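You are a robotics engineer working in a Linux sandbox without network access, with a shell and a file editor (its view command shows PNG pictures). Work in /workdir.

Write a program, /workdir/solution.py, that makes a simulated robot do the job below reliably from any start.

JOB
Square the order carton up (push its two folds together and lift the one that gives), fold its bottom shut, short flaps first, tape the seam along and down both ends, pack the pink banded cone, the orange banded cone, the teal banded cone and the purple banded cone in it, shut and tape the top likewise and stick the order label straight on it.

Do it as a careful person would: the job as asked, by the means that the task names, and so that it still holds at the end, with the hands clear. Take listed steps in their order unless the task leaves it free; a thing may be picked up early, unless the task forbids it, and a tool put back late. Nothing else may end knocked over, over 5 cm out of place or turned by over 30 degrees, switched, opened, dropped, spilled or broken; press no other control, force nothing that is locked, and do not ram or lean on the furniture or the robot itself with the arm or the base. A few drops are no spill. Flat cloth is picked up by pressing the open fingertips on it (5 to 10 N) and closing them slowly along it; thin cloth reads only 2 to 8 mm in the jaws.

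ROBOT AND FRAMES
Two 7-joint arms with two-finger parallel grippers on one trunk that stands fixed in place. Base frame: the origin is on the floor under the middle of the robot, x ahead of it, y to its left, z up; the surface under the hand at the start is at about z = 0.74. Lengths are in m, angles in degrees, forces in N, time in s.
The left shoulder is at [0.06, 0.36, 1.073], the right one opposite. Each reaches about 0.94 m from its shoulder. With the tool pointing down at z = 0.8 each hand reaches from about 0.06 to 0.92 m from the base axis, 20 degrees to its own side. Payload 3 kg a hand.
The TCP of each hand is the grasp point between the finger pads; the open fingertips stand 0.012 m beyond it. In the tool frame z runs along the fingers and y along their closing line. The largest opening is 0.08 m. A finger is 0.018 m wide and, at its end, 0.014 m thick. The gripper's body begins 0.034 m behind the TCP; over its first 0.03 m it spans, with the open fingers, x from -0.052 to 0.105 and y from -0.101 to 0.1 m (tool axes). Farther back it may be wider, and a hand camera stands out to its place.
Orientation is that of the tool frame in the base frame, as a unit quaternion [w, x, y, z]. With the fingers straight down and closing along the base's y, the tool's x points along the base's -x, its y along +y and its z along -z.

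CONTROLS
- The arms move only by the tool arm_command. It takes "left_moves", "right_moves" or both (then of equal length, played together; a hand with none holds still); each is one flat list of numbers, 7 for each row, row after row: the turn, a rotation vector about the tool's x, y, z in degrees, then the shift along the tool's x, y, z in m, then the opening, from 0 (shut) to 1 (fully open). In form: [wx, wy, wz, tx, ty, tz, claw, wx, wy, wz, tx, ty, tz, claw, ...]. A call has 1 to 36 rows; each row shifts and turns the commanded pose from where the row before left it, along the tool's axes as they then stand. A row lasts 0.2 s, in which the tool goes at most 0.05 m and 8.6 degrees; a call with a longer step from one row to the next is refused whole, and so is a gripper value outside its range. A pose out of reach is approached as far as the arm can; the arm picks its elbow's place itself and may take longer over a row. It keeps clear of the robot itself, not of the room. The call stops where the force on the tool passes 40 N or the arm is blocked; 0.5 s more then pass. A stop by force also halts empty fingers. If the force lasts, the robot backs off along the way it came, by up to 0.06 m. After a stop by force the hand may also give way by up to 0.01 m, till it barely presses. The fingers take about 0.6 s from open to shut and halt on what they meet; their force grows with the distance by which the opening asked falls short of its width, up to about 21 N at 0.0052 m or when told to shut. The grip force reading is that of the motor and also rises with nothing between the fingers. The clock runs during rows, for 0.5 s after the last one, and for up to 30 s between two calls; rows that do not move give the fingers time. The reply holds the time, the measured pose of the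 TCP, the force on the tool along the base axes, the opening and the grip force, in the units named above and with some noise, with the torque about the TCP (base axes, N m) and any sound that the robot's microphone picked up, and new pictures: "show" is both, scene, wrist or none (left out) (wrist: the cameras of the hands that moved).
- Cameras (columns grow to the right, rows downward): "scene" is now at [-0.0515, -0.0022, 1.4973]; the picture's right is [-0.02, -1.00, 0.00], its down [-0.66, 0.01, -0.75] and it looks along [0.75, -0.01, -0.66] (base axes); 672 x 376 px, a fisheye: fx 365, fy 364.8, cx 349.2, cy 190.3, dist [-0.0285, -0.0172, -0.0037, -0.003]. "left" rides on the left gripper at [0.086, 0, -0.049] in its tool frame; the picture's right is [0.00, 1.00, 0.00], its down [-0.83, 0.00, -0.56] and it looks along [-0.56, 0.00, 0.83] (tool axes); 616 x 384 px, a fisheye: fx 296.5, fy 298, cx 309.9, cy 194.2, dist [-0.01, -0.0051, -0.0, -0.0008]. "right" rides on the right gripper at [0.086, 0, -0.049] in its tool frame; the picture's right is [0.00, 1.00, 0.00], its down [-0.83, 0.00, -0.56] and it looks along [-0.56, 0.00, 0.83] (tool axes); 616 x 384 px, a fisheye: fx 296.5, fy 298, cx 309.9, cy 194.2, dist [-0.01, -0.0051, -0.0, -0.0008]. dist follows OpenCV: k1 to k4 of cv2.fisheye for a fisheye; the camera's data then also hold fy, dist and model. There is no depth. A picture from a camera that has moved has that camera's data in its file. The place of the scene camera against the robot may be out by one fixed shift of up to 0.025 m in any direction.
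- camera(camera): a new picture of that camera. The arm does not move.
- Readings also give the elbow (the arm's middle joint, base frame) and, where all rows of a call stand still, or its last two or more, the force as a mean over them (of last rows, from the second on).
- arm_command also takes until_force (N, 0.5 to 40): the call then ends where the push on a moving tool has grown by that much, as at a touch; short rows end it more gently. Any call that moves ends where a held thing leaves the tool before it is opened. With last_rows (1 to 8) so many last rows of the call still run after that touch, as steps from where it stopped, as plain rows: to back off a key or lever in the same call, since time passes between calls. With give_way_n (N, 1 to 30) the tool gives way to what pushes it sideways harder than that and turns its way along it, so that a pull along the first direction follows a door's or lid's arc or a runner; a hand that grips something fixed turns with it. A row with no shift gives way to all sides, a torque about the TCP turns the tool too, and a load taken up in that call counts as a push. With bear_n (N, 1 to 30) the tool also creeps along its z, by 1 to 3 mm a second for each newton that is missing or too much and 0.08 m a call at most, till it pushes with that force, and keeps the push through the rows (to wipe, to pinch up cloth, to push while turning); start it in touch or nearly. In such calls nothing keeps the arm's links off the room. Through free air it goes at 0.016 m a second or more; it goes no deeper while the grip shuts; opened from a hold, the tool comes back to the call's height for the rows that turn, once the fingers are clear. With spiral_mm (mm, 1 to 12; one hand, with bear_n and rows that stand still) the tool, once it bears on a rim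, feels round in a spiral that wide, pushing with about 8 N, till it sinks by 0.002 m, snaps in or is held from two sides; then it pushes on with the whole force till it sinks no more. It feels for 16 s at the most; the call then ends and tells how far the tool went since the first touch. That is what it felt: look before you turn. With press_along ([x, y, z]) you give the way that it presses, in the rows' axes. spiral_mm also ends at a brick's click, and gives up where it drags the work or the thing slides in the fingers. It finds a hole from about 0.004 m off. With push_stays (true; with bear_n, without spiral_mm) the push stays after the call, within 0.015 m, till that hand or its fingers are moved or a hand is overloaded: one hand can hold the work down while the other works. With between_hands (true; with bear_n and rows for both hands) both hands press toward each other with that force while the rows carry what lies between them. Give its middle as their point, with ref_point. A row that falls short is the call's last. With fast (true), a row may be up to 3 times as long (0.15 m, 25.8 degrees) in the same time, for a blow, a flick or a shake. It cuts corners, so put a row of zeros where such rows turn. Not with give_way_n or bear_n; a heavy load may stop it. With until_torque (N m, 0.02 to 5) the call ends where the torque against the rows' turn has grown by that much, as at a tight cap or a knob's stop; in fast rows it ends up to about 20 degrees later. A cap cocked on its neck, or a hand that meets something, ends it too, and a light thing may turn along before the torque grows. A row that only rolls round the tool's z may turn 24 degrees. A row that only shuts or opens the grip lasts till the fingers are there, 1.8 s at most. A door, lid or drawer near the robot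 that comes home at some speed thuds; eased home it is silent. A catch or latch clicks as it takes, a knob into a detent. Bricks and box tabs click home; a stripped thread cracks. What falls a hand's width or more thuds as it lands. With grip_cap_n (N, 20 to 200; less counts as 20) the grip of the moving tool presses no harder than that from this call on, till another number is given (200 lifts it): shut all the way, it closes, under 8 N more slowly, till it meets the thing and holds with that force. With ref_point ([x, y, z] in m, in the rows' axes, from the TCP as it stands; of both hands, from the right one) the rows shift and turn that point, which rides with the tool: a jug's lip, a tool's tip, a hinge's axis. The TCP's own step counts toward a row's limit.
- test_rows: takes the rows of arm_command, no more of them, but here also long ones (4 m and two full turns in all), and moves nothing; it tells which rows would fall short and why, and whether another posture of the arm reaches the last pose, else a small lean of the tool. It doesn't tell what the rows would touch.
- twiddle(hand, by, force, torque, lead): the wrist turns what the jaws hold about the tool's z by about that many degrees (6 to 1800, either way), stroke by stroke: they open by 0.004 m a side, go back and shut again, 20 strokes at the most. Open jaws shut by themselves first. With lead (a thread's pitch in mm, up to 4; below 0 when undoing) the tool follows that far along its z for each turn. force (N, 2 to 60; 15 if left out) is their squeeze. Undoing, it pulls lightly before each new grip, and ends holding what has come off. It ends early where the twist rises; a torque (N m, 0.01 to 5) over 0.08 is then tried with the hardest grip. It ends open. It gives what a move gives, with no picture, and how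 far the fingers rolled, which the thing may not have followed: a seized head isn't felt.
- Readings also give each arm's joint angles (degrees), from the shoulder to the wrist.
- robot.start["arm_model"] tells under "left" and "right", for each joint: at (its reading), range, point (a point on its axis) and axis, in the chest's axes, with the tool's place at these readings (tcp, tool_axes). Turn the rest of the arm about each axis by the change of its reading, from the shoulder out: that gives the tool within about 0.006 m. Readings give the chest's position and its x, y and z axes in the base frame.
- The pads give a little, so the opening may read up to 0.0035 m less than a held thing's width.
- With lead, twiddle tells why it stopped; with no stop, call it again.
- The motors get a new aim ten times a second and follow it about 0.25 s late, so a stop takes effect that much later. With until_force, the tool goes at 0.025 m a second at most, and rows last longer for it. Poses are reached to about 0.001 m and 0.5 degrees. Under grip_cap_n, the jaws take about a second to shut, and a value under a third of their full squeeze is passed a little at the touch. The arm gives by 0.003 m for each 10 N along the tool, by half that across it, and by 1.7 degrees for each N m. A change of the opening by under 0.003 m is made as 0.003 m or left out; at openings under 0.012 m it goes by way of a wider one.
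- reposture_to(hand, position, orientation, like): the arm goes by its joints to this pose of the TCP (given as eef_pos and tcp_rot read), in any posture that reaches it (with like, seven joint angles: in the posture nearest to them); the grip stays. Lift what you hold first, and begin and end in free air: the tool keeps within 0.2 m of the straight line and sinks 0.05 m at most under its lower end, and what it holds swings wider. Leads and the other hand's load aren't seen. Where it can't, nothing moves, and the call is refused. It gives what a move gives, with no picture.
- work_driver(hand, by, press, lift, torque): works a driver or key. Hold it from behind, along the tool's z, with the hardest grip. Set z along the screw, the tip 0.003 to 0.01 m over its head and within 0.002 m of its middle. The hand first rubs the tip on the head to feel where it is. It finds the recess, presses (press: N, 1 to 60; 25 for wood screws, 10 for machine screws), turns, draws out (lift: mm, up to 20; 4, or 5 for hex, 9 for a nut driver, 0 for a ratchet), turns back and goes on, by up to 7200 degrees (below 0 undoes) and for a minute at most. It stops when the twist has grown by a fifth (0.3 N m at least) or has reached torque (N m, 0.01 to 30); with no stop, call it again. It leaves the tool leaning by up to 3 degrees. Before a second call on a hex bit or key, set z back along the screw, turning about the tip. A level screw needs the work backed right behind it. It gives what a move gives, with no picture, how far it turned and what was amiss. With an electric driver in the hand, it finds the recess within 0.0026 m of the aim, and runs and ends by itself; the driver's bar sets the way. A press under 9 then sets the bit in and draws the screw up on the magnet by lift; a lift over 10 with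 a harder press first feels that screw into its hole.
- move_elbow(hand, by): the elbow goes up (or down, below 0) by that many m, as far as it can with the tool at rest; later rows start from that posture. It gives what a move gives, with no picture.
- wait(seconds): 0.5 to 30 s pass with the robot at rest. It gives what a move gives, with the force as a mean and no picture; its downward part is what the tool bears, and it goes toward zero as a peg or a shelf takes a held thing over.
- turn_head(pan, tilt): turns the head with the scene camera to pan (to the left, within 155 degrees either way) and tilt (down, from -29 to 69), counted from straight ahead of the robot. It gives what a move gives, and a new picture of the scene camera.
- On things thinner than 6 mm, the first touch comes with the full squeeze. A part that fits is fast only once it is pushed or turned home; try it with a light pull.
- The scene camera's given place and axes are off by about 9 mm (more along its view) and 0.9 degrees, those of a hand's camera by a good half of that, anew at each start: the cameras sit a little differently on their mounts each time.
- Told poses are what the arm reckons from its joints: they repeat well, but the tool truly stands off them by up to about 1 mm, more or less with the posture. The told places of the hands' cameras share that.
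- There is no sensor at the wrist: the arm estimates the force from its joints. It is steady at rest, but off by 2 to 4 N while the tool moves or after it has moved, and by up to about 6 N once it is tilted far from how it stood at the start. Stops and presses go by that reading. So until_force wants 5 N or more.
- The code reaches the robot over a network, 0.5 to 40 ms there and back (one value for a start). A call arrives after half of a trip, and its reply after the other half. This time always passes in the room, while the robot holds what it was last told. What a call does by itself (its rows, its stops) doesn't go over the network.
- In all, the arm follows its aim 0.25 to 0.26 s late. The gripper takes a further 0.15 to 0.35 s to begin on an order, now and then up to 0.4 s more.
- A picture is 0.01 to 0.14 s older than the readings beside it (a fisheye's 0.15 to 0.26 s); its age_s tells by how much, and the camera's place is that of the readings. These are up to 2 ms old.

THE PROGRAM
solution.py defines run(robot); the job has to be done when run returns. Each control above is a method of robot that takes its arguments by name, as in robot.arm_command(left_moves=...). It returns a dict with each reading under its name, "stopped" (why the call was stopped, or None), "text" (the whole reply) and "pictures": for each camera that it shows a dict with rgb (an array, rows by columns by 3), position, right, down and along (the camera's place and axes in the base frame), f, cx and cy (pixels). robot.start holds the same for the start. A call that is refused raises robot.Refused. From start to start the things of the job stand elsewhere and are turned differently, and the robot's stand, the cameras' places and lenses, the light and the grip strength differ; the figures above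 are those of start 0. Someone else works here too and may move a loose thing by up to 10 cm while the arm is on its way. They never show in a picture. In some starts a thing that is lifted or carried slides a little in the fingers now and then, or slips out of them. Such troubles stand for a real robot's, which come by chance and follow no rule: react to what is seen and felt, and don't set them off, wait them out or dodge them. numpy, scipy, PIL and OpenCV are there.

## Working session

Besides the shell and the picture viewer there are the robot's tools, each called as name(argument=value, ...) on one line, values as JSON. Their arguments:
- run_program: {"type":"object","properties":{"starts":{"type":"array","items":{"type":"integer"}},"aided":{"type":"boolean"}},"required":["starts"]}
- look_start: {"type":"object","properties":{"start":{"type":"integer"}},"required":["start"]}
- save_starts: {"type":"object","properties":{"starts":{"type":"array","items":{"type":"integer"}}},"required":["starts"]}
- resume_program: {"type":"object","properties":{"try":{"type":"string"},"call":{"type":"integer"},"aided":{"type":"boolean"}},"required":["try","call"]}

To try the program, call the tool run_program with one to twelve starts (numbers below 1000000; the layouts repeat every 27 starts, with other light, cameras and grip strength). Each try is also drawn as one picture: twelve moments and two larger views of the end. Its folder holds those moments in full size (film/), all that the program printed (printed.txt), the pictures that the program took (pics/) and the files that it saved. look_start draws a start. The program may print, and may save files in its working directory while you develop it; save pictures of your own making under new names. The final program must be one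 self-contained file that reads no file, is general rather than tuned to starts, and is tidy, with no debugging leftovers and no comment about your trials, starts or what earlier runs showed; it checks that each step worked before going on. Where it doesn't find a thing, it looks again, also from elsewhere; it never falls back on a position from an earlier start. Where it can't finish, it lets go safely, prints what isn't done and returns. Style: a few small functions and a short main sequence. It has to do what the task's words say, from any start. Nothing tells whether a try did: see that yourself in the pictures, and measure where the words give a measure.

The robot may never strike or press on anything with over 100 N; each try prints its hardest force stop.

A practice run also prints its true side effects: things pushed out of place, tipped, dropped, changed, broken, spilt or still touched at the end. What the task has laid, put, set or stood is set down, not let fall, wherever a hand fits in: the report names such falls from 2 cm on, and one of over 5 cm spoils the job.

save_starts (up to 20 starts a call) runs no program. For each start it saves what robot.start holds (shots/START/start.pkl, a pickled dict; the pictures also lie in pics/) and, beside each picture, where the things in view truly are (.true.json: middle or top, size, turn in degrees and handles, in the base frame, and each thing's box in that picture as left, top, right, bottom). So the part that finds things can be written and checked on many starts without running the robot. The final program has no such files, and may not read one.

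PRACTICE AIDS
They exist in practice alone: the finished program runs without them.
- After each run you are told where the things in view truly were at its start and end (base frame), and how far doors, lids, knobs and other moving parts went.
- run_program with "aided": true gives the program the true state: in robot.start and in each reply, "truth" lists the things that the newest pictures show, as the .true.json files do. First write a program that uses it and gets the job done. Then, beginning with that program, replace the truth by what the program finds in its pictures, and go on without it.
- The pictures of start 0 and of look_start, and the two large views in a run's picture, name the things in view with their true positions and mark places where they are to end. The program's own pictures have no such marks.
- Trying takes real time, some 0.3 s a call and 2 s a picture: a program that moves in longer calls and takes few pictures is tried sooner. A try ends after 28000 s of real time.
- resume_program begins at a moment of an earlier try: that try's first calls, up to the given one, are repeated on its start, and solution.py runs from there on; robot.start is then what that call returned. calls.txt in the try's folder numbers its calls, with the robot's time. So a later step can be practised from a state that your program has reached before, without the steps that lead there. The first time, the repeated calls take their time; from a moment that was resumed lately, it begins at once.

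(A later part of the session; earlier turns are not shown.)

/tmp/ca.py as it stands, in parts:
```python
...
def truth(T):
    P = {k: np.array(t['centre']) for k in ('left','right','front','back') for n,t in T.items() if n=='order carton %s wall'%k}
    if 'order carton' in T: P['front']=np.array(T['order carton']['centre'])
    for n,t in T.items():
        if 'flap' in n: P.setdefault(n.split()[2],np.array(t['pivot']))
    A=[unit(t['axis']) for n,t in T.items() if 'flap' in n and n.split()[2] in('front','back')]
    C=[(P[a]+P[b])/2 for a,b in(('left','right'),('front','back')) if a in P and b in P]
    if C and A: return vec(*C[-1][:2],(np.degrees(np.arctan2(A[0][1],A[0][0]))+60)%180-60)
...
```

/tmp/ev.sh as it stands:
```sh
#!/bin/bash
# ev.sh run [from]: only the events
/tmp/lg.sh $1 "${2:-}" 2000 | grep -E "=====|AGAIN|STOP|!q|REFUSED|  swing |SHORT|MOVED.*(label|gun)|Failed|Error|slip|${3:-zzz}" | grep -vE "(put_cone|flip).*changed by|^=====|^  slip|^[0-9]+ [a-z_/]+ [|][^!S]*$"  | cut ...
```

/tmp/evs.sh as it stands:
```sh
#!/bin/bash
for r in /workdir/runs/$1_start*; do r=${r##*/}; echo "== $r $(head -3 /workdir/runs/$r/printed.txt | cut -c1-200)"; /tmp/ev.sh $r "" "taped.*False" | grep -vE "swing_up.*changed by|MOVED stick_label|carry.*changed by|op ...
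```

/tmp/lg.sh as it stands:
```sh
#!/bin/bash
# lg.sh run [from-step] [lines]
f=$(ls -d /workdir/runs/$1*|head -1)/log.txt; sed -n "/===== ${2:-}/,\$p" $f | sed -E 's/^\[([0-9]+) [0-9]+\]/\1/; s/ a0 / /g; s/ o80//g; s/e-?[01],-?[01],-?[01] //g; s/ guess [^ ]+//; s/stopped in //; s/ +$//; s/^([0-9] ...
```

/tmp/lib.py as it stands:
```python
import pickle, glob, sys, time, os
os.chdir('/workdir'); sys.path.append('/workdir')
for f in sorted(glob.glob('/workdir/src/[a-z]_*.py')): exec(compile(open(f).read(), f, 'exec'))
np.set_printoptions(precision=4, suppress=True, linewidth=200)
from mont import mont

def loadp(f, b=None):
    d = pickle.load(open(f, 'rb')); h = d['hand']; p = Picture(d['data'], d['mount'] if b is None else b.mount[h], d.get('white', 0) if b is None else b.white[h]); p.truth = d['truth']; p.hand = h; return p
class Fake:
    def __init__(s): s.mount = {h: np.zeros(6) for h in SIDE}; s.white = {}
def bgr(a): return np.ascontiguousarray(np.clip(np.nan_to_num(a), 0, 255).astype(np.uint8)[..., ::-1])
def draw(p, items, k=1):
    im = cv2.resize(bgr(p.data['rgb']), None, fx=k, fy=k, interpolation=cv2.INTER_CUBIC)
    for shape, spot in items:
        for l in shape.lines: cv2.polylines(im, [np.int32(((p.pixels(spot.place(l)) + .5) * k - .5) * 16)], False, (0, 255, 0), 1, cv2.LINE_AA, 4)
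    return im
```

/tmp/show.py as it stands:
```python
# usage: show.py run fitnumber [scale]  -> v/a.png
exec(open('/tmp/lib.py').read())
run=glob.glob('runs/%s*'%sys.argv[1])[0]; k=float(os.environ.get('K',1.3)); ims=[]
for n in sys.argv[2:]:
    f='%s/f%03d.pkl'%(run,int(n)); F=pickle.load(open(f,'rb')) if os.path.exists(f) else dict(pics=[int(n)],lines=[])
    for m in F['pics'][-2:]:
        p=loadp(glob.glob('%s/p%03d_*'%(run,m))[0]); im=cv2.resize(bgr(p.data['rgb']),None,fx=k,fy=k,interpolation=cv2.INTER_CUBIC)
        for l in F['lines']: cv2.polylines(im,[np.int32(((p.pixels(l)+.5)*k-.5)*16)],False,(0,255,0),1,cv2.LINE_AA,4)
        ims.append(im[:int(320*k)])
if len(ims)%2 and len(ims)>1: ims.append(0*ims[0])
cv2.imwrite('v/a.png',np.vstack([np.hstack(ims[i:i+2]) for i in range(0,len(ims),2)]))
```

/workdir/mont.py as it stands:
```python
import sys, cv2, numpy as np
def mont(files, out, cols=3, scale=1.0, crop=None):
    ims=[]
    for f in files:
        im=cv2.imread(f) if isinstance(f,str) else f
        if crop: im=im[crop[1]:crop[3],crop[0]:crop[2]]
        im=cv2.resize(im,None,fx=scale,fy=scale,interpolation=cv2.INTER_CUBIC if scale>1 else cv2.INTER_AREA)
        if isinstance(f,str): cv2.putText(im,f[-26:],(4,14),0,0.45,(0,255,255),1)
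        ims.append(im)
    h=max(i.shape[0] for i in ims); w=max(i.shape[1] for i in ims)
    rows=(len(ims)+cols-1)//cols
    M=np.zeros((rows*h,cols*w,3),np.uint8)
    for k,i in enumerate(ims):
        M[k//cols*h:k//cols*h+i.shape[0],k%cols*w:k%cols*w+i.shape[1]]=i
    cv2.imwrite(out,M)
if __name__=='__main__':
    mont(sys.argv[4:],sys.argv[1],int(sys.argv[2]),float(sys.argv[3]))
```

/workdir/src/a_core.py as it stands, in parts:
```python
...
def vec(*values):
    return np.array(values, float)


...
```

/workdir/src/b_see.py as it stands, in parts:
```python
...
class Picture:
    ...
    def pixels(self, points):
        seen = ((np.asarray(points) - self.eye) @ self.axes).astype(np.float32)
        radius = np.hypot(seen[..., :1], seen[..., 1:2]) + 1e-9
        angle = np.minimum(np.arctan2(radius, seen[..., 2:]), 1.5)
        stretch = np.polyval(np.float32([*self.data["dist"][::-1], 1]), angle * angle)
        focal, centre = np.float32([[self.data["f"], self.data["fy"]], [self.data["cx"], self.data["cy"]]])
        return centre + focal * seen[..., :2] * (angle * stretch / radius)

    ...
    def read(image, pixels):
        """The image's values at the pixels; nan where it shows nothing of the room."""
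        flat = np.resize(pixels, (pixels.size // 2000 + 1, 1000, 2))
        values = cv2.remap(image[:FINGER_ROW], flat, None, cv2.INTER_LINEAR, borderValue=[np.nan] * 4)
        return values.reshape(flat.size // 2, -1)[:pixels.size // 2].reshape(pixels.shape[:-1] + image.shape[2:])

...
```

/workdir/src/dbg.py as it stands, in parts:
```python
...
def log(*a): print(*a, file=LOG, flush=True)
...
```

run_program(starts=[2010,2011,2016,2021,2024,2005,2017,2012,2008,2002], aided=true)

```text
start 2010: the program ran to its end; ended at 1144 s after 660 calls; force stops 0; side effects: none; picture: runs/095_start2010/film.png
truly, at the start (base frame, m): pink banded cone middle [0.499, -0.146, 0.787], turned 137.0 degrees; order carton inside top [0.473, 0.18, 0.818], turned -94.0 degrees; orange banded cone middle [0.355, -0.334, 0.787], turned -144.0 degrees; teal banded cone middle [0.395, -0.179, 0.787], turned -158.0 degrees; purple banded cone middle [0.484, -0.325, 0.787], turned -40.0 degrees; order label middle [0.609, -0.153, 0.815], turned -82.0 degrees; order carton left wall middle [0.529, 0.206, 0.748], turned to 2.0 degrees (shut 90.0, open 0.0); order carton left top flap middle [0.624, 0.2, 0.748], turned to 0.0 degrees (shut 90.0, open 0.0); order carton front top flap middle [0.626, 0.17, 0.742], turned to 0.0 degrees (shut 90.0, open 0.0); order carton back wall middle [0.517, 0.027, 0.751], turned to 178.0 degrees (shut 90.0, open 0.0); order carton left bottom flap middle [0.435, 0.213, 0.748], turned to 0.0 degrees (shut 90.0, open 0.0); order carton back top flap middle [0.616, 0.02, 0.751], turned to 0.0 degrees (shut 90.0, open 0.0); order carton front bottom flap middle [0.429, 0.183, 0.742], turned to 0.0 degrees (shut 90.0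, open 0.0); leaflet middle [0.799, 0.23, 0.873], turned -103.0 degrees; order carton right wall middle [0.515, -0.003, 0.744], turned to 2.0 degrees (shut 90.0, open 0.0); order carton back bottom flap middle [0.419, 0.033, 0.751], turned to 0.0 degrees (shut 90.0, open 0.0)
truly, at the end (base frame, m): order carton middle [0.435, 0.091, 0.802], turned 1.0 degrees; order label middle [0.438, -0.023, 0.865], turned -89.0 degrees; order carton front top flap middle [0.436, 0.052, 0.863], turned to 90.2 degrees (shut 90.0, open 0.0); order carton back top flap middle [0.432, -0.025, 0.863], turned to 90.2 degrees (shut 90.0, open 0.0); order carton right top flap middle [0.503, 0.016, 0.859], turned to 89.9 degrees (shut 90.0, open 0.0); red tape gun middle [0.484, 0.377, 0.769], turned 4.0 degrees; order carton left top flap middle [0.365, 0.011, 0.859], turned to 89.9 degrees (shut 90.0, open 0.0); order carton back wall middle [0.433, -0.063, 0.802], turned to 88.2 degrees (shut 90.0, open 0.0); label feeder middle [0.635, -0.149, 0.777], turned -82.0 degrees
truly, parts that move: order carton left wall turns from 90 (shut) to 0 (open) degrees: 2 at the start, 2 to 134.5 on the way, 91.8 at the end; order carton left top flap turns from 90 (shut) to 0 (open) degrees: 0 at the start, -23.5 to 90.6 on the way, 89.9 at the end; order carton front top flap turns from 90 (shut) to 0 (open) degrees: 0 at the start, -49 to 90.4 on the way, 90.2 at the end; order carton back wall turns from 90 (shut) to 0 (open) degrees: 178 at the start, 45.5 to 178 on the way, 88.2 at the end; order carton left bottom flap turns from 90 (shut) to 0 (open) degrees: 0 at the start, -0.1 to 100.8 on the way, 89.7 at the end; order carton back top flap turns from 90 (shut) to 0 (open) degrees: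 0 at the start, -49.4 to 90.4 on the way, 90.2 at the end; order carton front bottom flap turns from 90 (shut) to 0 (open) degrees: 0 at the start, -1.4 to 90.4 on the way, 90 at the end; order carton right wall turns from 90 (shut) to 0 (open) degrees: 2 at the start, 2 to 134.5 on the way, 91.8 at the end

start 2011: the program ran to its end; ended at 1151 s after 642 calls; force stops 0; side effects: none; picture: runs/095_start2011/film.png
truly, at the start (base frame, m): pink banded cone middle [0.393, -0.251, 0.787], turned -165.0 degrees; order carton inside top [0.549, 0.302, 0.818], turned -100.0 degrees; orange banded cone middle [0.414, -0.073, 0.787], turned 6.0 degrees; teal banded cone middle [0.513, -0.015, 0.787], turned -6.0 degrees; purple banded cone middle [0.552, -0.255, 0.787], turned -31.0 degrees; order label middle [0.619, -0.06, 0.815], turned -99.0 degrees; order carton back bottom flap middle [0.479, 0.162, 0.751], turned to 0.0 degrees (shut 90.0, open 0.0); order carton front bottom flap middle [0.505, 0.31, 0.742], turned to 0.0 degrees (shut 90.0, open 0.0); order carton left bottom flap middle [0.514, 0.339, 0.748], turned to 0.0 degrees (shut 90.0, open 0.0); order carton right bottom flap middle [0.478, 0.132, 0.744], turned to -0.0 degrees (shut 90.0, open 0.0); order carton back wall middle [0.577, 0.145, 0.751], turned to 178.0 degrees (shut 90.0, open 0.0); order carton left wall middle [0.608, 0.322, 0.748], turned to 2.0 degrees (shut 90.0, open 0.0); order carton right wall middle [0.572, 0.115, 0.744], turned to 2.0 degrees (shut 90.0, open 0.0); order carton back top flap middle [0.674, 0.128, 0.751], turned to 0.0 degrees (shut 90.0, open 0.0); order carton left top flap middle [0.701, 0.306, 0.748], turned to 0.0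 degrees (shut 90.0, open 0.0); order carton front top flap middle [0.7, 0.276, 0.742], turned to 0.0 degrees (shut 90.0, open 0.0)
truly, at the end (base frame, m): order carton middle [0.439, 0.216, 0.802], turned 1.0 degrees; order label middle [0.447, 0.099, 0.865], turned -91.0 degrees; order carton front top flap middle [0.44, 0.177, 0.863], turned to 90.2 degrees (shut 90.0, open 0.0); order carton right top flap middle [0.506, 0.14, 0.859], turned to 89.9 degrees (shut 90.0, open 0.0); order carton back top flap middle [0.436, 0.1, 0.863], turned to 90.2 degrees (shut 90.0, open 0.0); order carton left top flap middle [0.369, 0.137, 0.859], turned to 89.9 degrees (shut 90.0, open 0.0); order carton right wall middle [0.545, 0.14, 0.802], turned to 91.5 degrees (shut 90.0, open 0.0); order carton left wall middle [0.331, 0.138, 0.802], turned to 91.5 degrees (shut 90.0, open 0.0); order carton back wall middle [0.436, 0.062, 0.802], turned to 88.5 degrees (shut 90.0, open 0.0)
truly, parts that move: order carton back bottom flap turns from 90 (shut) to 0 (open) degrees: 0 at the start, -20.4 to 90.3 on the way, 90 at the end; order carton front bottom flap turns from 90 (shut) to 0 (open) degrees: 0 at the start, 0 to 90.3 on the way, 90 at the end; order carton left bottom flap turns from 90 (shut) to 0 (open) degrees: 0 at the start, 0 to 96.7 on the way, 89.7 at the end; order carton right bottom flap turns from 90 (shut) to 0 (open) degrees: -0 at the start, -0 to 98 on the way, 89.8 at the end; order carton back wall turns from 90 (shut) to 0 (open) degrees: 178 at the start, 45 to 178 on the way, 88.5 at the end; order carton left wall turns from 90 (shut) to 0 (open) degrees: 2 at the start, 2 to 135 on the way, 91.5 at the end; order carton right wall turns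 from 90 (shut) to 0 (open) degrees: 2 at the start, 2 to 135 on the way, 91.5 at the end; order carton back top flap turns from 90 (shut) to 0 (open) degrees: 0 at the start, -49.2 to 90.4 on the way, 90.2 at the end

start 2016: the program ran to its end; ended at 1139 s after 641 calls; force stops 0; side effects: none; picture: runs/095_start2016/film.png
truly, at the start (base frame, m): pink banded cone middle [0.455, -0.083, 0.787], turned 139.0 degrees; order carton inside top [0.402, 0.271, 0.818], turned -93.0 degrees; orange banded cone middle [0.583, -0.242, 0.787], turned -137.0 degrees; teal banded cone middle [0.364, -0.031, 0.787], turned -119.0 degrees; purple banded cone middle [0.369, -0.171, 0.787], turned 125.0 degrees; order label middle [0.599, -0.057, 0.815], turned -85.0 degrees; leaflet middle [0.84, 0.234, 0.873], turned -93.0 degrees; order carton left top flap middle [0.554, 0.293, 0.748], turned to 0.0 degrees (shut 90.0, open 0.0); order carton front top flap middle [0.556, 0.262, 0.742], turned to 0.0 degrees (shut 90.0, open 0.0); order carton back top flap middle [0.547, 0.113, 0.751], turned to 0.0 degrees (shut 90.0, open 0.0); order carton left wall middle [0.459, 0.298, 0.748], turned to 2.0 degrees (shut 90.0, open 0.0); order carton right top flap middle [0.541, 0.083, 0.744], turned to -0.0 degrees (shut 90.0, open 0.0); label feeder middle [0.625, -0.055, 0.777], turned -85.0 degrees; order carton back wall middle [0.448, 0.119, 0.751], turned to 178.0 degrees (shut 90.0, open 0.0); red tape gun middle [0.479, 0.473, 0.769], turned 3.0 degrees; order carton right wall middle [0.446, 0.088, 0.744], turned to 2.0 degrees (shut 90.0, open 0.0)
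truly, at the end (base frame, m): order carton middle [0.433, 0.192, 0.802], turned 0.0 degrees; order label middle [0.435, 0.08, 0.865], turned -91.0 degrees; order carton front top flap middle [0.433, 0.154, 0.863], turned to 90.2 degrees (shut 90.0, open 0.0); order carton right top flap middle [0.499, 0.117, 0.859], turned to 89.9 degrees (shut 90.0, open 0.0); order carton back top flap middle [0.427, 0.077, 0.863], turned to 90.2 degrees (shut 90.0, open 0.0); order carton left top flap middle [0.361, 0.114, 0.859], turned to 89.9 degrees (shut 90.0, open 0.0); order carton right wall middle [0.537, 0.115, 0.802], turned to 92.3 degrees (shut 90.0, open 0.0); order carton left wall middle [0.323, 0.116, 0.802], turned to 92.3 degrees (shut 90.0, open 0.0); order carton back wall middle [0.426, 0.039, 0.802], turned to 87.7 degrees (shut 90.0, open 0.0)
truly, parts that move: order carton left top flap turns from 90 (shut) to 0 (open) degrees: 0 at the start, -24.1 to 90.4 on the way, 89.9 at the end; order carton front top flap turns from 90 (shut) to 0 (open) degrees: 0 at the start, -48.7 to 90.4 on the way, 90.2 at the end; order carton back top flap turns from 90 (shut) to 0 (open) degrees: 0 at the start, -48.6 to 90.4 on the way, 90.2 at the end; order carton left wall turns from 90 (shut) to 0 (open) degrees: 2 at the start, 2 to 135 on the way, 92.3 at the end; order carton right top flap turns from 90 (shut) to 0 (open) degrees: -0 at the start, -25.2 to 90.4 on the way, 89.9 at the end; order carton back wall turns from 90 (shut) to 0 (open) degrees: 178 at the start, 45 to 178 on the way, 87.7 at the end; order carton right wall turns from 90 (shut) to 0 (open) degrees: 2 at the start, 2 to 135 on the way, 92.3 at the end; order carton left bottom flap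 turns from 90 (shut) to 0 (open) degrees: 0 at the start, 0 to 97.7 on the way, 89.7 at the end

start 2021: the program ran to its end; ended at 1293 s after 740 calls; force stops 0; side effects: none; picture: runs/095_start2021/film.png
truly, at the start (base frame, m): pink banded cone middle [0.34, -0.103, 0.787], turned -3.0 degrees; order carton inside top [0.404, 0.194, 0.818], turned -84.0 degrees; orange banded cone middle [0.503, -0.168, 0.787], turned 64.0 degrees; teal banded cone middle [0.644, 0.068, 0.787], turned 112.0 degrees; purple banded cone middle [0.49, -0.287, 0.787], turned -40.0 degrees; order label middle [0.618, -0.103, 0.815], turned -112.0 degrees; order carton left top flap middle [0.549, 0.24, 0.748], turned to 0.0 degrees (shut 90.0, open 0.0); order carton front top flap middle [0.556, 0.211, 0.742], turned to 0.0 degrees (shut 90.0, open 0.0); label feeder middle [0.642, -0.113, 0.777], turned -112.0 degrees; order carton back top flap middle [0.573, 0.062, 0.751], turned to 0.0 degrees (shut 90.0, open 0.0); order carton left wall middle [0.455, 0.23, 0.748], turned to 2.0 degrees (shut 90.0, open 0.0); leaflet middle [0.847, 0.091, 0.873], turned -88.0 degrees; order carton right top flap middle [0.572, 0.032, 0.744], turned to -0.0 degrees (shut 90.0, open 0.0); order carton back wall middle [0.474, 0.051, 0.751], turned to 178.0 degrees (shut 90.0, open 0.0); red tape gun middle [0.577, 0.434, 0.769], turned 0.0 degrees; order carton right wall middle [0.478, 0.021, 0.744], turned to 2.0 degrees (shut 90.0, open 0.0)
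truly, at the end (base frame, m): order carton middle [0.459, 0.213, 0.802], turned 3.0 degrees; order label middle [0.467, 0.099, 0.865], turned -87.0 degrees; order carton front top flap middle [0.461, 0.175, 0.863], turned to 90.1 degrees (shut 90.0, open 0.0); order carton right top flap middle [0.529, 0.14, 0.859], turned to 89.9 degrees (shut 90.0, open 0.0); order carton back top flap middle [0.461, 0.097, 0.863], turned to 90.2 degrees (shut 90.0, open 0.0); order carton left top flap middle [0.392, 0.131, 0.859], turned to 89.9 degrees (shut 90.0, open 0.0); order carton left wall middle [0.354, 0.13, 0.802], turned to 91.4 degrees (shut 90.0, open 0.0); order carton back wall middle [0.463, 0.059, 0.802], turned to 88.6 degrees (shut 90.0, open 0.0); red tape gun middle [0.556, 0.408, 0.769], turned 2.0 degrees
truly, parts that move: order carton left top flap turns from 90 (shut) to 0 (open) degrees: 0 at the start, -24.5 to 91 on the way, 89.9 at the end; order carton front top flap turns from 90 (shut) to 0 (open) degrees: 0 at the start, -49 to 90.4 on the way, 90.1 at the end; order carton back top flap turns from 90 (shut) to 0 (open) degrees: 0 at the start, -48.9 to 90.4 on the way, 90.2 at the end; order carton left wall turns from 90 (shut) to 0 (open) degrees: 2 at the start, 2 to 135 on the way, 91.4 at the end; order carton right top flap turns from 90 (shut) to 0 (open) degrees: -0 at the start, -25 to 91.4 on the way, 89.9 at the end; order carton back wall turns from 90 (shut) to 0 (open) degrees: 178 at the start, 45 to 178 on the way, 88.6 at the end; order carton right wall turns from 90 (shut) to 0 (open) degrees: 2 at the start, 2 to 135 on the way, 91.4 at the end; order carton right bottom flap turns from 90 (shut) to 0 (open) degrees: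 -0 at the start, -0 to 99.7 on the way, 89.7 at the end

start 2024: the program ran to its end; ended at 1133 s after 646 calls; force stops 0; side effects: none; picture: runs/095_start2024/film.png
truly, at the start (base frame, m): order carton middle [0.521, 0.161, 0.742], turned -118.0 degrees; pink banded cone middle [0.331, -0.175, 0.787], turned -63.0 degrees; order carton inside top [0.473, 0.186, 0.818], turned -118.0 degrees; orange banded cone middle [0.42, -0.236, 0.787], turned 69.0 degrees; teal banded cone middle [0.349, -0.082, 0.787], turned -121.0 degrees; purple banded cone middle [0.438, -0.152, 0.787], turned 18.0 degrees; order label middle [0.644, -0.053, 0.815], turned -93.0 degrees; leaflet middle [0.834, 0.255, 0.873], turned -80.0 degrees; order carton left wall middle [0.535, 0.188, 0.748], turned to 2.0 degrees (shut 90.0, open 0.0); order carton left top flap middle [0.619, 0.144, 0.748], turned to 0.0 degrees (shut 90.0, open 0.0); label feeder middle [0.67, -0.054, 0.777], turned -93.0 degrees; order carton front top flap middle [0.609, 0.115, 0.742], turned to 0.0 degrees (shut 90.0, open 0.0); order carton left bottom flap middle [0.451, 0.232, 0.748], turned to 0.0 degrees (shut 90.0, open 0.0); red tape gun middle [0.505, 0.48, 0.769], turned 8.0 degrees; order carton right top flap middle [0.522, -0.043, 0.744], turned to -0.0 degrees (shut 90.0, open 0.0); order carton back top flap middle [0.54, -0.018, 0.751], turned to 0.0 degrees (shut 90.0, open 0.0)
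truly, at the end (base frame, m): order carton middle [0.446, 0.204, 0.802], turned 1.0 degrees; order label middle [0.449, 0.093, 0.865], turned -89.0 degrees; order carton front top flap middle [0.447, 0.166, 0.863], turned to 90.2 degrees (shut 90.0, open 0.0); order carton right top flap middle [0.514, 0.13, 0.859], turned to 89.9 degrees (shut 90.0, open 0.0); order carton back top flap middle [0.444, 0.088, 0.863], turned to 90.2 degrees (shut 90.0, open 0.0); order carton left top flap middle [0.377, 0.124, 0.859], turned to 89.9 degrees (shut 90.0, open 0.0); order carton left wall middle [0.338, 0.124, 0.802], turned to 91.8 degrees (shut 90.0, open 0.0); order carton back wall middle [0.445, 0.05, 0.802], turned to 88.2 degrees (shut 90.0, open 0.0)
truly, parts that move: order carton left wall turns from 90 (shut) to 0 (open) degrees: 2 at the start, 2 to 135 on the way, 91.8 at the end; order carton left top flap turns from 90 (shut) to 0 (open) degrees: 0 at the start, -24.1 to 90.5 on the way, 89.9 at the end; order carton front top flap turns from 90 (shut) to 0 (open) degrees: 0 at the start, -49 to 90.4 on the way, 90.2 at the end; order carton left bottom flap turns from 90 (shut) to 0 (open) degrees: 0 at the start, 0 to 100.2 on the way, 89.7 at the end; order carton right top flap turns from 90 (shut) to 0 (open) degrees: -0 at the start, -25.4 to 90.6 on the way, 89.9 at the end; order carton back top flap turns from 90 (shut) to 0 (open) degrees: 0 at the start, -48.6 to 90.4 on the way, 90.2 at the end; order carton front bottom flap turns from 90 (shut) to 0 (open) degrees: 0 at the start, -1.3 to 90.4 on the way, 90 at the end; order carton back wall turns from 90 (shut) to 0 (open) degrees: 178 at the start, 45 to 178 on the way, 88.2 at the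 end

start 2005: the program ran to its end; ended at 1229 s after 682 calls; force stops 0; side effects: none; picture: runs/095_start2005/film.png
truly, at the start (base frame, m): pink banded cone middle [0.88, -0.23, 0.787], turned 104.0 degrees; order carton inside top [0.584, 0.044, 0.818], turned -77.0 degrees; orange banded cone middle [0.635, -0.274, 0.787], turned -136.0 degrees; teal banded cone middle [0.554, -0.25, 0.787], turned -117.0 degrees; purple banded cone middle [0.653, -0.453, 0.787], turned -73.0 degrees; order label middle [0.783, -0.354, 0.815], turned -102.0 degrees; order carton left top flap middle [0.723, 0.106, 0.748], turned to 0.0 degrees (shut 90.0, open 0.0); order carton left wall middle [0.631, 0.085, 0.748], turned to 2.0 degrees (shut 90.0, open 0.0); order carton front top flap middle [0.734, 0.078, 0.742], turned to 0.0 degrees (shut 90.0, open 0.0); red tape gun middle [0.714, 0.268, 0.769], turned -1.0 degrees; order carton back bottom flap middle [0.574, -0.112, 0.751], turned to 0.0 degrees (shut 90.0, open 0.0); order carton left bottom flap middle [0.538, 0.065, 0.748], turned to 0.0 degrees (shut 90.0, open 0.0); order carton front bottom flap middle [0.541, 0.034, 0.742], turned to 0.0 degrees (shut 90.0, open 0.0); order carton back top flap middle [0.767, -0.068, 0.751], turned to 0.0 degrees (shut 90.0, open 0.0); order carton back wall middle [0.67, -0.09, 0.751], turned to 178.0 degrees (shut 90.0, open 0.0)
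truly, at the end (base frame, m): order carton middle [0.592, 0.086, 0.802], turned 12.0 degrees; order label middle [0.619, -0.025, 0.865], turned -78.0 degrees; order carton front top flap middle [0.6, 0.048, 0.863], turned to 90.2 degrees (shut 90.0, open 0.0); order carton back top flap middle [0.612, -0.028, 0.863], turned to 90.2 degrees (shut 90.0, open 0.0); order carton left top flap middle [0.539, -0.006, 0.859], turned to 89.9 degrees (shut 90.0, open 0.0); order carton right top flap middle [0.673, 0.026, 0.859], turned to 89.9 degrees (shut 90.0, open 0.0); order carton back wall middle [0.621, -0.065, 0.802], turned to 88.5 degrees (shut 90.0, open 0.0)
truly, parts that move: order carton left top flap turns from 90 (shut) to 0 (open) degrees: 0 at the start, -23.4 to 90.5 on the way, 89.9 at the end; order carton left wall turns from 90 (shut) to 0 (open) degrees: 2 at the start, 2 to 135 on the way, 91.5 at the end; order carton front top flap turns from 90 (shut) to 0 (open) degrees: 0 at the start, -48.8 to 90.4 on the way, 90.2 at the end; order carton back bottom flap turns from 90 (shut) to 0 (open) degrees: 0 at the start, -19.7 to 90.3 on the way, 90 at the end; order carton left bottom flap turns from 90 (shut) to 0 (open) degrees: 0 at the start, 0 to 98.4 on the way, 89.7 at the end; order carton front bottom flap turns from 90 (shut) to 0 (open) degrees: 0 at the start, 0 to 90.3 on the way, 90 at the end; order carton back top flap turns from 90 (shut) to 0 (open) degrees: 0 at the start, -48.7 to 90.4 on the way, 90.2 at the end; order carton back wall turns from 90 (shut) to 0 (open) degrees: 178 at the start, 45 to 178 on the way, 88.5 at the end

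start 2017: the program ran to its end; ended at 1200 s after 671 calls; force stops 0; side effects: none; picture: runs/095_start2017/film.png
truly, at the start (base frame, m): pink banded cone middle [0.559, -0.261, 0.787], turned -96.0 degrees; order carton inside top [0.646, 0.192, 0.818], turned -97.0 degrees; orange banded cone middle [0.577, -0.172, 0.787], turned -125.0 degrees; teal banded cone middle [0.856, -0.019, 0.787], turned -150.0 degrees; purple banded cone middle [0.722, -0.284, 0.787], turned 23.0 degrees; order label middle [0.77, -0.173, 0.815], turned -81.0 degrees; order carton left bottom flap middle [0.609, 0.227, 0.748], turned to 0.0 degrees (shut 90.0, open 0.0); order carton front bottom flap middle [0.602, 0.197, 0.742], turned to 0.0 degrees (shut 90.0, open 0.0); order carton left wall middle [0.703, 0.215, 0.748], turned to 2.0 degrees (shut 90.0, open 0.0); red tape gun middle [0.719, 0.382, 0.769], turned 0.0 degrees; order carton left top flap middle [0.798, 0.204, 0.748], turned to 0.0 degrees (shut 90.0, open 0.0); order carton back bottom flap middle [0.584, 0.048, 0.751], turned to 0.0 degrees (shut 90.0, open 0.0); order carton front top flap middle [0.798, 0.174, 0.742], turned to 0.0 degrees (shut 90.0, open 0.0); order carton back wall middle [0.682, 0.037, 0.751], turned to 178.0 degrees (shut 90.0, open 0.0); order carton right bottom flap middle [0.585, 0.018, 0.744], turned to -0.0 degrees (shut 90.0, open 0.0); order carton right wall middle [0.679, 0.007, 0.744], turned to 2.0 degrees (shut 90.0, open 0.0)
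truly, at the end (base frame, m): order carton middle [0.565, 0.115, 0.802], turned 18.0 degrees; order label middle [0.605, 0.008, 0.865], turned -73.0 degrees; order carton front top flap middle [0.576, 0.079, 0.863], turned to 90.3 degrees (shut 90.0, open 0.0); order carton left top flap middle [0.521, 0.019, 0.859], turned to 90.0 degrees (shut 90.0, open 0.0); order carton right top flap middle [0.652, 0.063, 0.859], turned to 90.0 degrees (shut 90.0, open 0.0); order carton back top flap middle [0.597, 0.004, 0.863], turned to 90.3 degrees (shut 90.0, open 0.0)
truly, parts that move: order carton left bottom flap turns from 90 (shut) to 0 (open) degrees: 0 at the start, 0 to 98.8 on the way, 89.7 at the end; order carton front bottom flap turns from 90 (shut) to 0 (open) degrees: 0 at the start, -1.5 to 90.3 on the way, 90 at the end; order carton left wall turns from 90 (shut) to 0 (open) degrees: 2 at the start, 2 to 135 on the way, 91.3 at the end; order carton left top flap turns from 90 (shut) to 0 (open) degrees: 0 at the start, -23.1 to 91.2 on the way, 90 at the end; order carton back bottom flap turns from 90 (shut) to 0 (open) degrees: 0 at the start, -19.3 to 90.3 on the way, 90 at the end; order carton front top flap turns from 90 (shut) to 0 (open) degrees: 0 at the start, -49.1 to 90.4 on the way, 90.3 at the end; order carton back wall turns from 90 (shut) to 0 (open) degrees: 178 at the start, 45 to 178 on the way, 88.7 at the end; order carton right bottom flap turns from 90 (shut) to 0 (open) degrees: -0 at the start, -0 to 99.9 on the way, 89.7 at the end

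start 2012: the program ran to its end; ended at 1240 s after 713 calls; force stops 0; side effects: none; picture: runs/095_start2012/film.png
truly, at the start (base frame, m): pink banded cone middle [0.506, -0.135, 0.787], turned -85.0 degrees; order carton inside top [0.63, 0.201, 0.818], turned -79.0 degrees; orange banded cone middle [0.681, -0.1, 0.787], turned 25.0 degrees; teal banded cone middle [0.743, -0.256, 0.787], turned 69.0 degrees; purple banded cone middle [0.606, -0.114, 0.787], turned 114.0 degrees; order label middle [0.793, -0.107, 0.815], turned -99.0 degrees; order carton left bottom flap middle [0.585, 0.223, 0.748], turned to 0.0 degrees (shut 90.0, open 0.0); order carton front bottom flap middle [0.586, 0.192, 0.742], turned to 0.0 degrees (shut 90.0, open 0.0); order carton left wall middle [0.678, 0.241, 0.748], turned to 2.0 degrees (shut 90.0, open 0.0); order carton back bottom flap middle [0.614, 0.045, 0.751], turned to 0.0 degrees (shut 90.0, open 0.0); order carton right bottom flap middle [0.624, 0.016, 0.744], turned to -0.0 degrees (shut 90.0, open 0.0); order carton back wall middle [0.712, 0.064, 0.751], turned to 178.0 degrees (shut 90.0, open 0.0); red tape gun middle [0.655, 0.424, 0.769], turned -6.0 degrees; order carton left top flap middle [0.771, 0.258, 0.748], turned to 0.0 degrees (shut 90.0, open 0.0); order carton right wall middle [0.717, 0.034, 0.744], turned to 2.0 degrees (shut 90.0, open 0.0); order carton front top flap middle [0.781, 0.229, 0.742], turned to 0.0 degrees (shut 90.0, open 0.0)
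truly, at the end (base frame, m): order carton middle [0.547, 0.162, 0.802], turned 11.0 degrees; order label middle [0.573, 0.053, 0.865], turned -80.0 degrees; order carton front top flap middle [0.554, 0.124, 0.863], turned to 90.2 degrees (shut 90.0, open 0.0); order carton left top flap middle [0.492, 0.072, 0.859], turned to 89.9 degrees (shut 90.0, open 0.0); order carton right top flap middle [0.626, 0.099, 0.859], turned to 89.9 degrees (shut 90.0, open 0.0); order carton back top flap middle [0.564, 0.047, 0.863], turned to 90.2 degrees (shut 90.0, open 0.0); order carton left wall middle [0.454, 0.066, 0.802], turned to 91.7 degrees (shut 90.0, open 0.0)
truly, parts that move: order carton left bottom flap turns from 90 (shut) to 0 (open) degrees: 0 at the start, 0 to 90.2 on the way, 89.7 at the end; order carton front bottom flap turns from 90 (shut) to 0 (open) degrees: 0 at the start, -1.4 to 90.3 on the way, 90 at the end; order carton left wall turns from 90 (shut) to 0 (open) degrees: 2 at the start, 2 to 135 on the way, 91.7 at the end; order carton back bottom flap turns from 90 (shut) to 0 (open) degrees: 0 at the start, -19.7 to 90.3 on the way, 90 at the end; order carton right bottom flap turns from 90 (shut) to 0 (open) degrees: -0 at the start, -0 to 90.2 on the way, 89.7 at the end; order carton back wall turns from 90 (shut) to 0 (open) degrees: 178 at the start, 45 to 178 on the way, 88.3 at the end; order carton left top flap turns from 90 (shut) to 0 (open) degrees: 0 at the start, -24.5 to 90.5 on the way, 89.9 at the end; order carton right wall turns from 90 (shut) to 0 (open) degrees: 2 at the start, 2 to 135 on the way, 91.7 at the end

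start 2008: the program ran to its end; ended at 1181 s after 681 calls; force stops 0; side effects: none; picture: runs/095_start2008/film.png
truly, at the start (base frame, m): pink banded cone middle [0.542, -0.283, 0.787], turned 2.0 degrees; order carton inside top [0.455, 0.2, 0.818], turned -79.0 degrees; orange banded cone middle [0.469, -0.262, 0.787], turned 142.0 degrees; teal banded cone middle [0.419, -0.171, 0.787], turned 25.0 degrees; purple banded cone middle [0.653, -0.239, 0.787], turned 153.0 degrees; order label middle [0.564, -0.107, 0.815], turned -87.0 degrees; order carton back wall middle [0.537, 0.063, 0.751], turned to 178.0 degrees (shut 90.0, open 0.0); order carton left wall middle [0.503, 0.24, 0.748], turned to 2.0 degrees (shut 90.0, open 0.0); order carton back bottom flap middle [0.439, 0.045, 0.751], turned to 0.0 degrees (shut 90.0, open 0.0); order carton right wall middle [0.542, 0.033, 0.744], turned to 2.0 degrees (shut 90.0, open 0.0); order carton back top flap middle [0.634, 0.081, 0.751], turned to 0.0 degrees (shut 90.0, open 0.0); order carton left bottom flap middle [0.41, 0.222, 0.748], turned to 0.0 degrees (shut 90.0, open 0.0); order carton front bottom flap middle [0.412, 0.192, 0.742], turned to 0.0 degrees (shut 90.0, open 0.0); order carton left top flap middle [0.597, 0.258, 0.748], turned to 0.0 degrees (shut 90.0, open 0.0); order carton front top flap middle [0.606, 0.229, 0.742], turned to 0.0 degrees (shut 90.0, open 0.0); order carton right bottom flap middle [0.449, 0.016, 0.744], turned to -0.0 degrees (shut 90.0, open 0.0)
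truly, at the end (base frame, m): order carton middle [0.466, 0.216, 0.802], turned 5.0 degrees; order label middle [0.482, 0.104, 0.865], turned -84.0 degrees; order carton front top flap middle [0.47, 0.178, 0.863], turned to 90.2 degrees (shut 90.0, open 0.0); order carton right top flap middle [0.54, 0.147, 0.859], turned to 89.9 degrees (shut 90.0, open 0.0); order carton back top flap middle [0.474, 0.101, 0.863], turned to 90.2 degrees (shut 90.0, open 0.0); order carton left top flap middle [0.404, 0.132, 0.859], turned to 89.9 degrees (shut 90.0, open 0.0); order carton left wall middle [0.365, 0.129, 0.802], turned to 91.3 degrees (shut 90.0, open 0.0); order carton back wall middle [0.477, 0.063, 0.802], turned to 88.7 degrees (shut 90.0, open 0.0); label feeder middle [0.59, -0.106, 0.777], turned -87.0 degrees
truly, parts that move: order carton back wall turns from 90 (shut) to 0 (open) degrees: 178 at the start, 45 to 178 on the way, 88.7 at the end; order carton left wall turns from 90 (shut) to 0 (open) degrees: 2 at the start, 2 to 135 on the way, 91.3 at the end; order carton back bottom flap turns from 90 (shut) to 0 (open) degrees: 0 at the start, -21.1 to 90.3 on the way, 90 at the end; order carton right wall turns from 90 (shut) to 0 (open) degrees: 2 at the start, 2 to 135 on the way, 91.3 at the end; order carton back top flap turns from 90 (shut) to 0 (open) degrees: 0 at the start, -48.8 to 90.4 on the way, 90.2 at the end; order carton left bottom flap turns from 90 (shut) to 0 (open) degrees: 0 at the start, 0 to 99 on the way, 89.7 at the end; order carton front bottom flap turns from 90 (shut) to 0 (open) degrees: 0 at the start, -1 to 90.4 on the way, 90 at the end; order carton left top flap turns from 90 (shut) to 0 (open) degrees: 0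 at the start, -24.9 to 91.7 on the way, 89.9 at the end

start 2002: the program ran to its end; ended at 581 s after 374 calls; force stops 0; side effects: none; picture: runs/095_start2002/film.png
truly, at the start (base frame, m): pink banded cone middle [0.603, -0.298, 0.787], turned -167.0 degrees; order carton inside top [0.559, 0.003, 0.818], turned -55.0 degrees; orange banded cone middle [0.528, -0.409, 0.787], turned 29.0 degrees; teal banded cone middle [0.474, -0.309, 0.787], turned -25.0 degrees; purple banded cone middle [0.708, -0.437, 0.787], turned -36.0 degrees; order label middle [0.716, -0.272, 0.815], turned -93.0 degrees; order carton left wall middle [0.587, 0.059, 0.748], turned to 2.0 degrees (shut 90.0, open 0.0); order carton left bottom flap middle [0.509, 0.004, 0.748], turned to 0.0 degrees (shut 90.0, open 0.0); order carton front bottom flap middle [0.523, -0.022, 0.742], turned to 0.0 degrees (shut 90.0, open 0.0); order carton left top flap middle [0.665, 0.113, 0.748], turned to 0.0 degrees (shut 90.0, open 0.0); order carton back wall middle [0.69, -0.089, 0.751], turned to 178.0 degrees (shut 90.0, open 0.0); order carton front top flap middle [0.685, 0.091, 0.742], turned to 0.0 degrees (shut 90.0, open 0.0); order carton back bottom flap middle [0.609, -0.145, 0.751], turned to 0.0 degrees (shut 90.0, open 0.0); order carton back top flap middle [0.771, -0.032, 0.751], turned to 0.0 degrees (shut 90.0, open 0.0); order carton right bottom flap middle [0.629, -0.168, 0.744], turned to -0.0 degrees (shut 90.0, open 0.0); red tape gun middle [0.638, 0.273, 0.769], turned 2.0 degrees
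truly, at the end (base frame, m): order carton middle [0.514, 0.079, 0.876], turned -168.0 degrees; pink banded cone middle [0.565, -0.7, 0.787], turned -167.0 degrees; order carton inside top [0.531, 0.005, 0.931], turned -168.0 degrees; orange banded cone middle [0.525, -0.6, 0.787], turned 29.0 degrees; teal banded cone middle [0.635, -0.6, 0.787], turned -25.0 degrees; purple banded cone middle [0.446, -0.67, 0.787], turned -36.0 degrees; order label middle [0.716, -0.272, 0.815], turned -93.0 degrees; order carton front bottom flap middle [0.521, 0.05, 0.96], turned to 53.3 degrees (shut 90.0, open 0.0); order carton left bottom flap middle [0.602, 0.018, 0.934], turned to 88.8 degrees (shut 90.0, open 0.0); order carton right bottom flap middle [0.467, -0.008, 0.934], turned to 88.8 degrees (shut 90.0, open 0.0); order carton back bottom flap middle [0.547, -0.039, 0.96], turned to 53.3 degrees (shut 90.0, open 0.0); order carton left wall middle [0.638, 0.028, 0.876], turned to 92.3 degrees (shut 90.0, open 0.0); order carton right wall middle [0.43, -0.018, 0.876], turned to 92.3 degrees (shut 90.0, open 0.0); red tape gun middle [0.58, 0.166, 0.767], turned 19.0 degrees; order carton front top flap middle [0.515, 0.079, 0.778], turned to 1.5 degrees (shut 90.0, open 0.0); order carton back wall middle [0.554, -0.069, 0.876], turned to 87.7 degrees (shut 90.0, open 0.0)
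truly, parts that move: order carton left wall turns from 90 (shut) to 0 (open) degrees: 2 at the start, 2 to 135 on the way, 92.3 at the end; order carton left bottom flap turns from 90 (shut) to 0 (open) degrees: 0 at the start, 0 to 99.3 on the way, 88.8 at the end; order carton front bottom flap turns from 90 (shut) to 0 (open) degrees: 0 at the start, -1.4 to 90.4 on the way, 53.3 at the end; order carton left top flap turns from 90 (shut) to 0 (open) degrees: 0 at the start, -1.4 to 0 on the way, -1.3 at the end; order carton back wall turns from 90 (shut) to 0 (open) degrees: 178 at the start, 45 to 178 on the way, 87.7 at the end; order carton front top flap turns from 90 (shut) to 0 (open) degrees: 0 at the start, 0 to 3.7 on the way, 1.5 at the end; order carton back bottom flap turns from 90 (shut) to 0 (open) degrees: 0 at the start, -21.8 to 90.3 on the way, 53.3 at the end; order carton back top flap turns from 90 (shut) to 0 (open) degrees: 0 at the start, -1.1 to 2.6 on the way, -0 at the end
FAILED bottom Failed('not found again: gun')
```

```bash
cd /workdir; /tmp/evs.sh 095; /tmp/lg.sh 095_start2002 bottom 60 | cut -c1-220
```

```text
== 095_start2002 FAILED bottom Failed('not found again: gun')
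44 put_cone | r 630,-594,935 e-4,5,0 F1,0,-2 o0 STOP row 9 (right hand): the held thing left the tool; the comma heard: thud
AGAIN the teal cone could not be stood aside
313 fly/clear | l 589,257,1134 e89,-13,-46 F2,0,-2 o0 !q11,-8,1,120,-2,60,-166 STOP row 3 (left hand): the held thing left the tool; the comman heard:
  MOVED search/survey red tape gun [638. 273. 769.   2.   0.] [580. 166. 767.  19. 176.]
    raise Failed("not found again: " + name)
<run_path>.Failed: not found again: gun
== 095_start2005 
  SHORT fly/clear left h row 3 (row 3: the arm is stretched; short by 0.007 m and 0.0 degrees)
328 fly/clear | l 500,269,1181 F1,-2,2 o0 | r 500,-450,1180 e0,-180,0 F1,0,-1 !q-12,-4,-9,106,19,104,-25
  SHORT fly/clear left h row 3 (row 3: the arm is stretched; short by 0.011 m and 0.0 degrees)
397 fly/clear | l 500,270,1180 F0,-3,-1 | r 432,-34,1130 e-68,237,-50 F1,-1,0 !q23,-15,18,126,3,63,-53
== 095_start2008 
== 095_start2010 
== 095_start2011 
== 095_start2012 
74 put_cone | r 742,-598,936 e-1,2,1 F1,2,1 o15 STOP row 13 (right hand): the held thing left the tool; the comm heard: thud
AGAIN the orange cone could not be stood aside
  SHORT overhead/fly right  row 9 (row 9: the arm is stretched; short by 0.036 m and 0.0 degrees)
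  SHORT overhead/fly right  row 1 (row 1: the arm is stretched; short by 0.035 m and 0.0 degrees)
97 overhead/fly | r 736,-636,1041 e-24,23,12 F2,1,0 !q-31,64,-2,25,35,110,64
  SHORT fly/clear right  row 2 (row 2: the arm is stretched; short by 0.008 m and 0.0 degrees)
== 095_start2016 
== 095_start2017 
== 095_start2021 
29 put_cone | r 517,-600,935 F0,-1,1 o0 STOP row 8 (right hand): the held thing left the tool; the comma heard: thud
AGAIN the purple cone could not be stood aside
600 take_gun | l 538,415,870 F0,1,0 o0 STOP row 5 (left hand): the held thing left the tool; the comman
AGAIN the tape gun could not be taken
637 bear_down/press | r 427,-96,879 e1,0,16 a1 F-5,-2,21 !q15,5,15,148,74,34,-132
638 bear_down/press | r 427,-96,879 e1,0,16 a1 F-5,-2,24 !q15,5,15,148,74,34,-132
  MOVED bring/look red tape gun [578. 434. 769.   1.   0.] [556. 408. 769.   2.   0.]
  swing right [ 52. -10.  34. 168. 135. 152.  84.] got [-41. -57.  70. 131.   1.  49. -32.]
== 095_start2024 
===== bottom after call 262
  fit flap_angle/look [40, 41] card 523,-4,16.6 a-3 c0.98 s0.45 true 526,-3,16.3 bbf=-5 bw=93 ftf=2 lbf=89 lw=87 rbf=88 rw=87
  fit flap_angle/look [42, 43] card 525,-2,13.3 a89 c0.97 s0.46 true 526,-3,16.3 bbf=-5 bw=93 ftf=2 lbf=89 lw=87 rbf=88 rw=87
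283 fold_long | l 499,107,999 F2,0,0 | r 552,-112,999 F0,1,1
284 fold_long | l 514,46,952 e1,0,4 F2,0,9 | r 537,-50,952 e0,1,3 F2,2,6
285 fold_long | l 515,47,954 e1,0,8 a1 F3,0,13 | r 535,-45,958 e0,1,2 F0,2,3
286 fold_long | r 573,4,957 F2,-2,2
287 bear_down/press | r 573,4,953 e0,0,3 F-1,-2,9
288 bear_down/press | r 573,4,953 e0,0,8 F-4,-3,17
289 bear_down/press | r 573,4,953 e0,0,9 F-5,-3,20
290 bear_down/press | r 573,4,953 e0,1,11 F-6,-3,24
291 fold_long | l 488,152,1074 F2,0,-1
  fit seal/look [44, 45] card 531,4,13.3 a90 c1.00 s0.44 true 534,5,13.3 bbf=90 bw=88 fbf=90 lbf=90 lw=92 rbf=90 rw=92
305 take_gun/approach | l 689,258,990 F1,0,0 o64
  fit take_gun/approach [46] red 782,228,1.7 c1.00 s0.69
308 take_gun | l 600,255,820 F1,0,0 o64
309 take_gun | l 600,255,770 F2,0,0 o64
310 take_gun | l 599,255,769 F-2,-1,4 o22
311 take_gun | l 599,255,869 a1 F2,-1,-5 o22
312 take_gun | l 599,256,1069 F1,-1,-6 o22
313 fly/clear | l 589,257,1134 e89,-13,-46 F2,0,-2 o0 !q11,-8,1,120,-2,60,-166 STOP row 3 (left hand): the held thing left the tool; the comman heard: thud
  MOVED search/survey red tape gun [638. 273. 769.   2.   0.] [580. 166. 767.  19. 176.]
  fit put_gun/search [] red 708,162,11.6 c0.30 s0.36
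  fit put_gun/search [] red 696,242,28.9 c0.22 s0.32
  fit put_gun/search [] red 711,130,0.8 c0.22 s0.45
(room)
         ~~^^^^^^
  File "solution.py", line 1514, in <lambda>
    ("shut and tape the bottom", lambda room: seal(room, INVERTED)),
                                              ~~~~^^^^^^^^^^^^^^^^
  File "solution.py", line 1404, in seal
    put_gun(room)
    ~~~~~~~^^^^^^
  File "solution.py", line 1295, in put_gun
    room.search("gun")
    ~~~~~~~~~~~^^^^^^^
  File "solution.py", line 668, in search
    raise Failed("not found again: " + name)
<run_path>.Failed: not found again: gun
```

```bash
cd /workdir; python3 - <<'EOF'
import glob,re
n=0;takes=0
for run in sorted(glob.glob('runs/*/log.txt')):
    L=open(run).read().split('\n'); takes+=sum('take_gun/approach' in l and ' fit ' in l for l in L)
    for i,l in enumerate(L):
        if '(left hand): the held thing left' in l:
            mv=[m for m in L[i:i+60] if 'MOVED' in m and 'gun' in m.split('MOVED')[1][12:]]
            print(run[5:-8],l[:75],'|',mv[0][-75:] if mv else '')
print(takes)
import collections
C=collections.Counter()
for run in sorted(glob.glob('runs/0[89]*/log.txt')):
    t=open(run).read()
    for m in re.finditer(r'\] (\S+) \| r (\S+) .*\(right hand\): the held thing left',t): C[m.group(1)]+=1
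print(C)
EOF
K=1 python3 /tmp/show.py 095_start2002 47 49; ls runs/095_start2002 | grep search
```

```text
049_start0 [146 242] square_up | l 659,246,905 e0,-1,0 a1 F-5,2,1 o8 | r 481,-87,905 e | 
087_start172 [259 437] fly/clear | l 505,284,1175 e5,14,-5 a0 F1,-2,0 o0 !q2,-25,7,130,1 | h/survey red tape gun [576. 427. 769.   7.   0.] [499. 263. 769.  26.   0.]
088_start191 [257 444] seal/take_gun | l 576,415,857 e1,0,-13 a0 F0,1,0 o0 STOP stopped  | 
088_start193 [382 618] put_gun/fly | l 599,255,1070 e0,0,0 a0 F0,-1,-2 o0 STOP stopped i | h/survey red tape gun [638. 273. 769.   2.   0.] [674. 194. 769.  33.   0.]
094_start1012 [262 453] seal/take_gun | l 502,472,856 e0,0,-14 a0 F0,2,0 o0 STOP stopped  | 
095_start2002 [313 502] fly/clear | l 589,257,1134 e89,-13,-46 a0 F2,0,-2 o0 !q11,-8,1,12 | h/survey red tape gun [638. 273. 769.   2.   0.] [580. 166. 767.  19. 176.]
095_start2021 [600 1051] seal/take_gun | l 538,415,870 e0,-1,1 a0 F0,1,0 o0 STOP stopped  | 
155
Counter({'pick_cone/lift_cone': 13, 'clear_bench/put_cone': 6, 'pack/put_cone': 3})
p009_search.survey_left.pkl
p010_search.survey_right.pkl
p011_search.survey_left.pkl
p012_search.survey_right.pkl
p013_search.survey_left.pkl
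p014_search.survey_right.pkl
p048_search.survey_left.pkl
p049_search.survey_right.pkl
p050_search.survey_left.pkl
p051_search.survey_right.pkl
p052_search.survey_left.pkl
p053_search.survey_right.pkl
p054_search.survey_left.pkl
p055_search.survey_right.pkl
p056_search.survey_left.pkl
p057_search.survey_right.pkl
p058_search.survey_left.pkl
p059_search.survey_right.pkl
p060_search.survey_left.pkl
p061_search.survey_right.pkl
p062_search.survey_left.pkl
p063_search.survey_right.pkl
p064_search.survey_left.pkl
p065_search.survey_right.pkl
```

```bash
cd /workdir; python3 - <<'EOF'
exec(open('/tmp/lib.py').read())
ims=[]
for n in (48,50,52,53,58,47):
    p=loadp(glob.glob('runs/095_start2002/p%03d_*'%n)[0]); t=p.truth.get('red tape gun')
    c=p.pixels(vec(0.58,0.166,0.767)); print(n,t and {k:v for k,v in t.items() if k!='box'})
    M=np.float32([[3,0,250-3*c[0]],[0,3,200-3*c[1]]]); ims.append(cv2.warpAffine(bgr(p.data['rgb']),M,(500,400),flags=cv2.INTER_CUBIC))
cv2.imwrite('v/a.png',np.vstack([np.hstack(ims[:3]),np.hstack(ims[3:])]))
EOF
```

```text
48 None
50 None
52 {'name': 'red tape gun', 'centre': [0.58, 0.166, 0.767], 'size': [0.307, 0.125, 0.058], 'yaw': 19.0, 'tilt': 176, 'foot_top_z': [0.727, 0.808], 'handles': [[0.486, 0.151, 0.761]]}
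53 {'name': 'red tape gun', 'centre': [0.58, 0.166, 0.767], 'size': [0.307, 0.125, 0.058], 'yaw': 19.0, 'tilt': 176, 'foot_top_z': [0.727, 0.808], 'handles': [[0.486, 0.151, 0.761]]}
58 {'name': 'red tape gun', 'centre': [0.58, 0.166, 0.767], 'size': [0.307, 0.125, 0.058], 'yaw': 19.0, 'tilt': 176, 'foot_top_z': [0.727, 0.808], 'handles': [[0.486, 0.151, 0.761]]}
47 None
```

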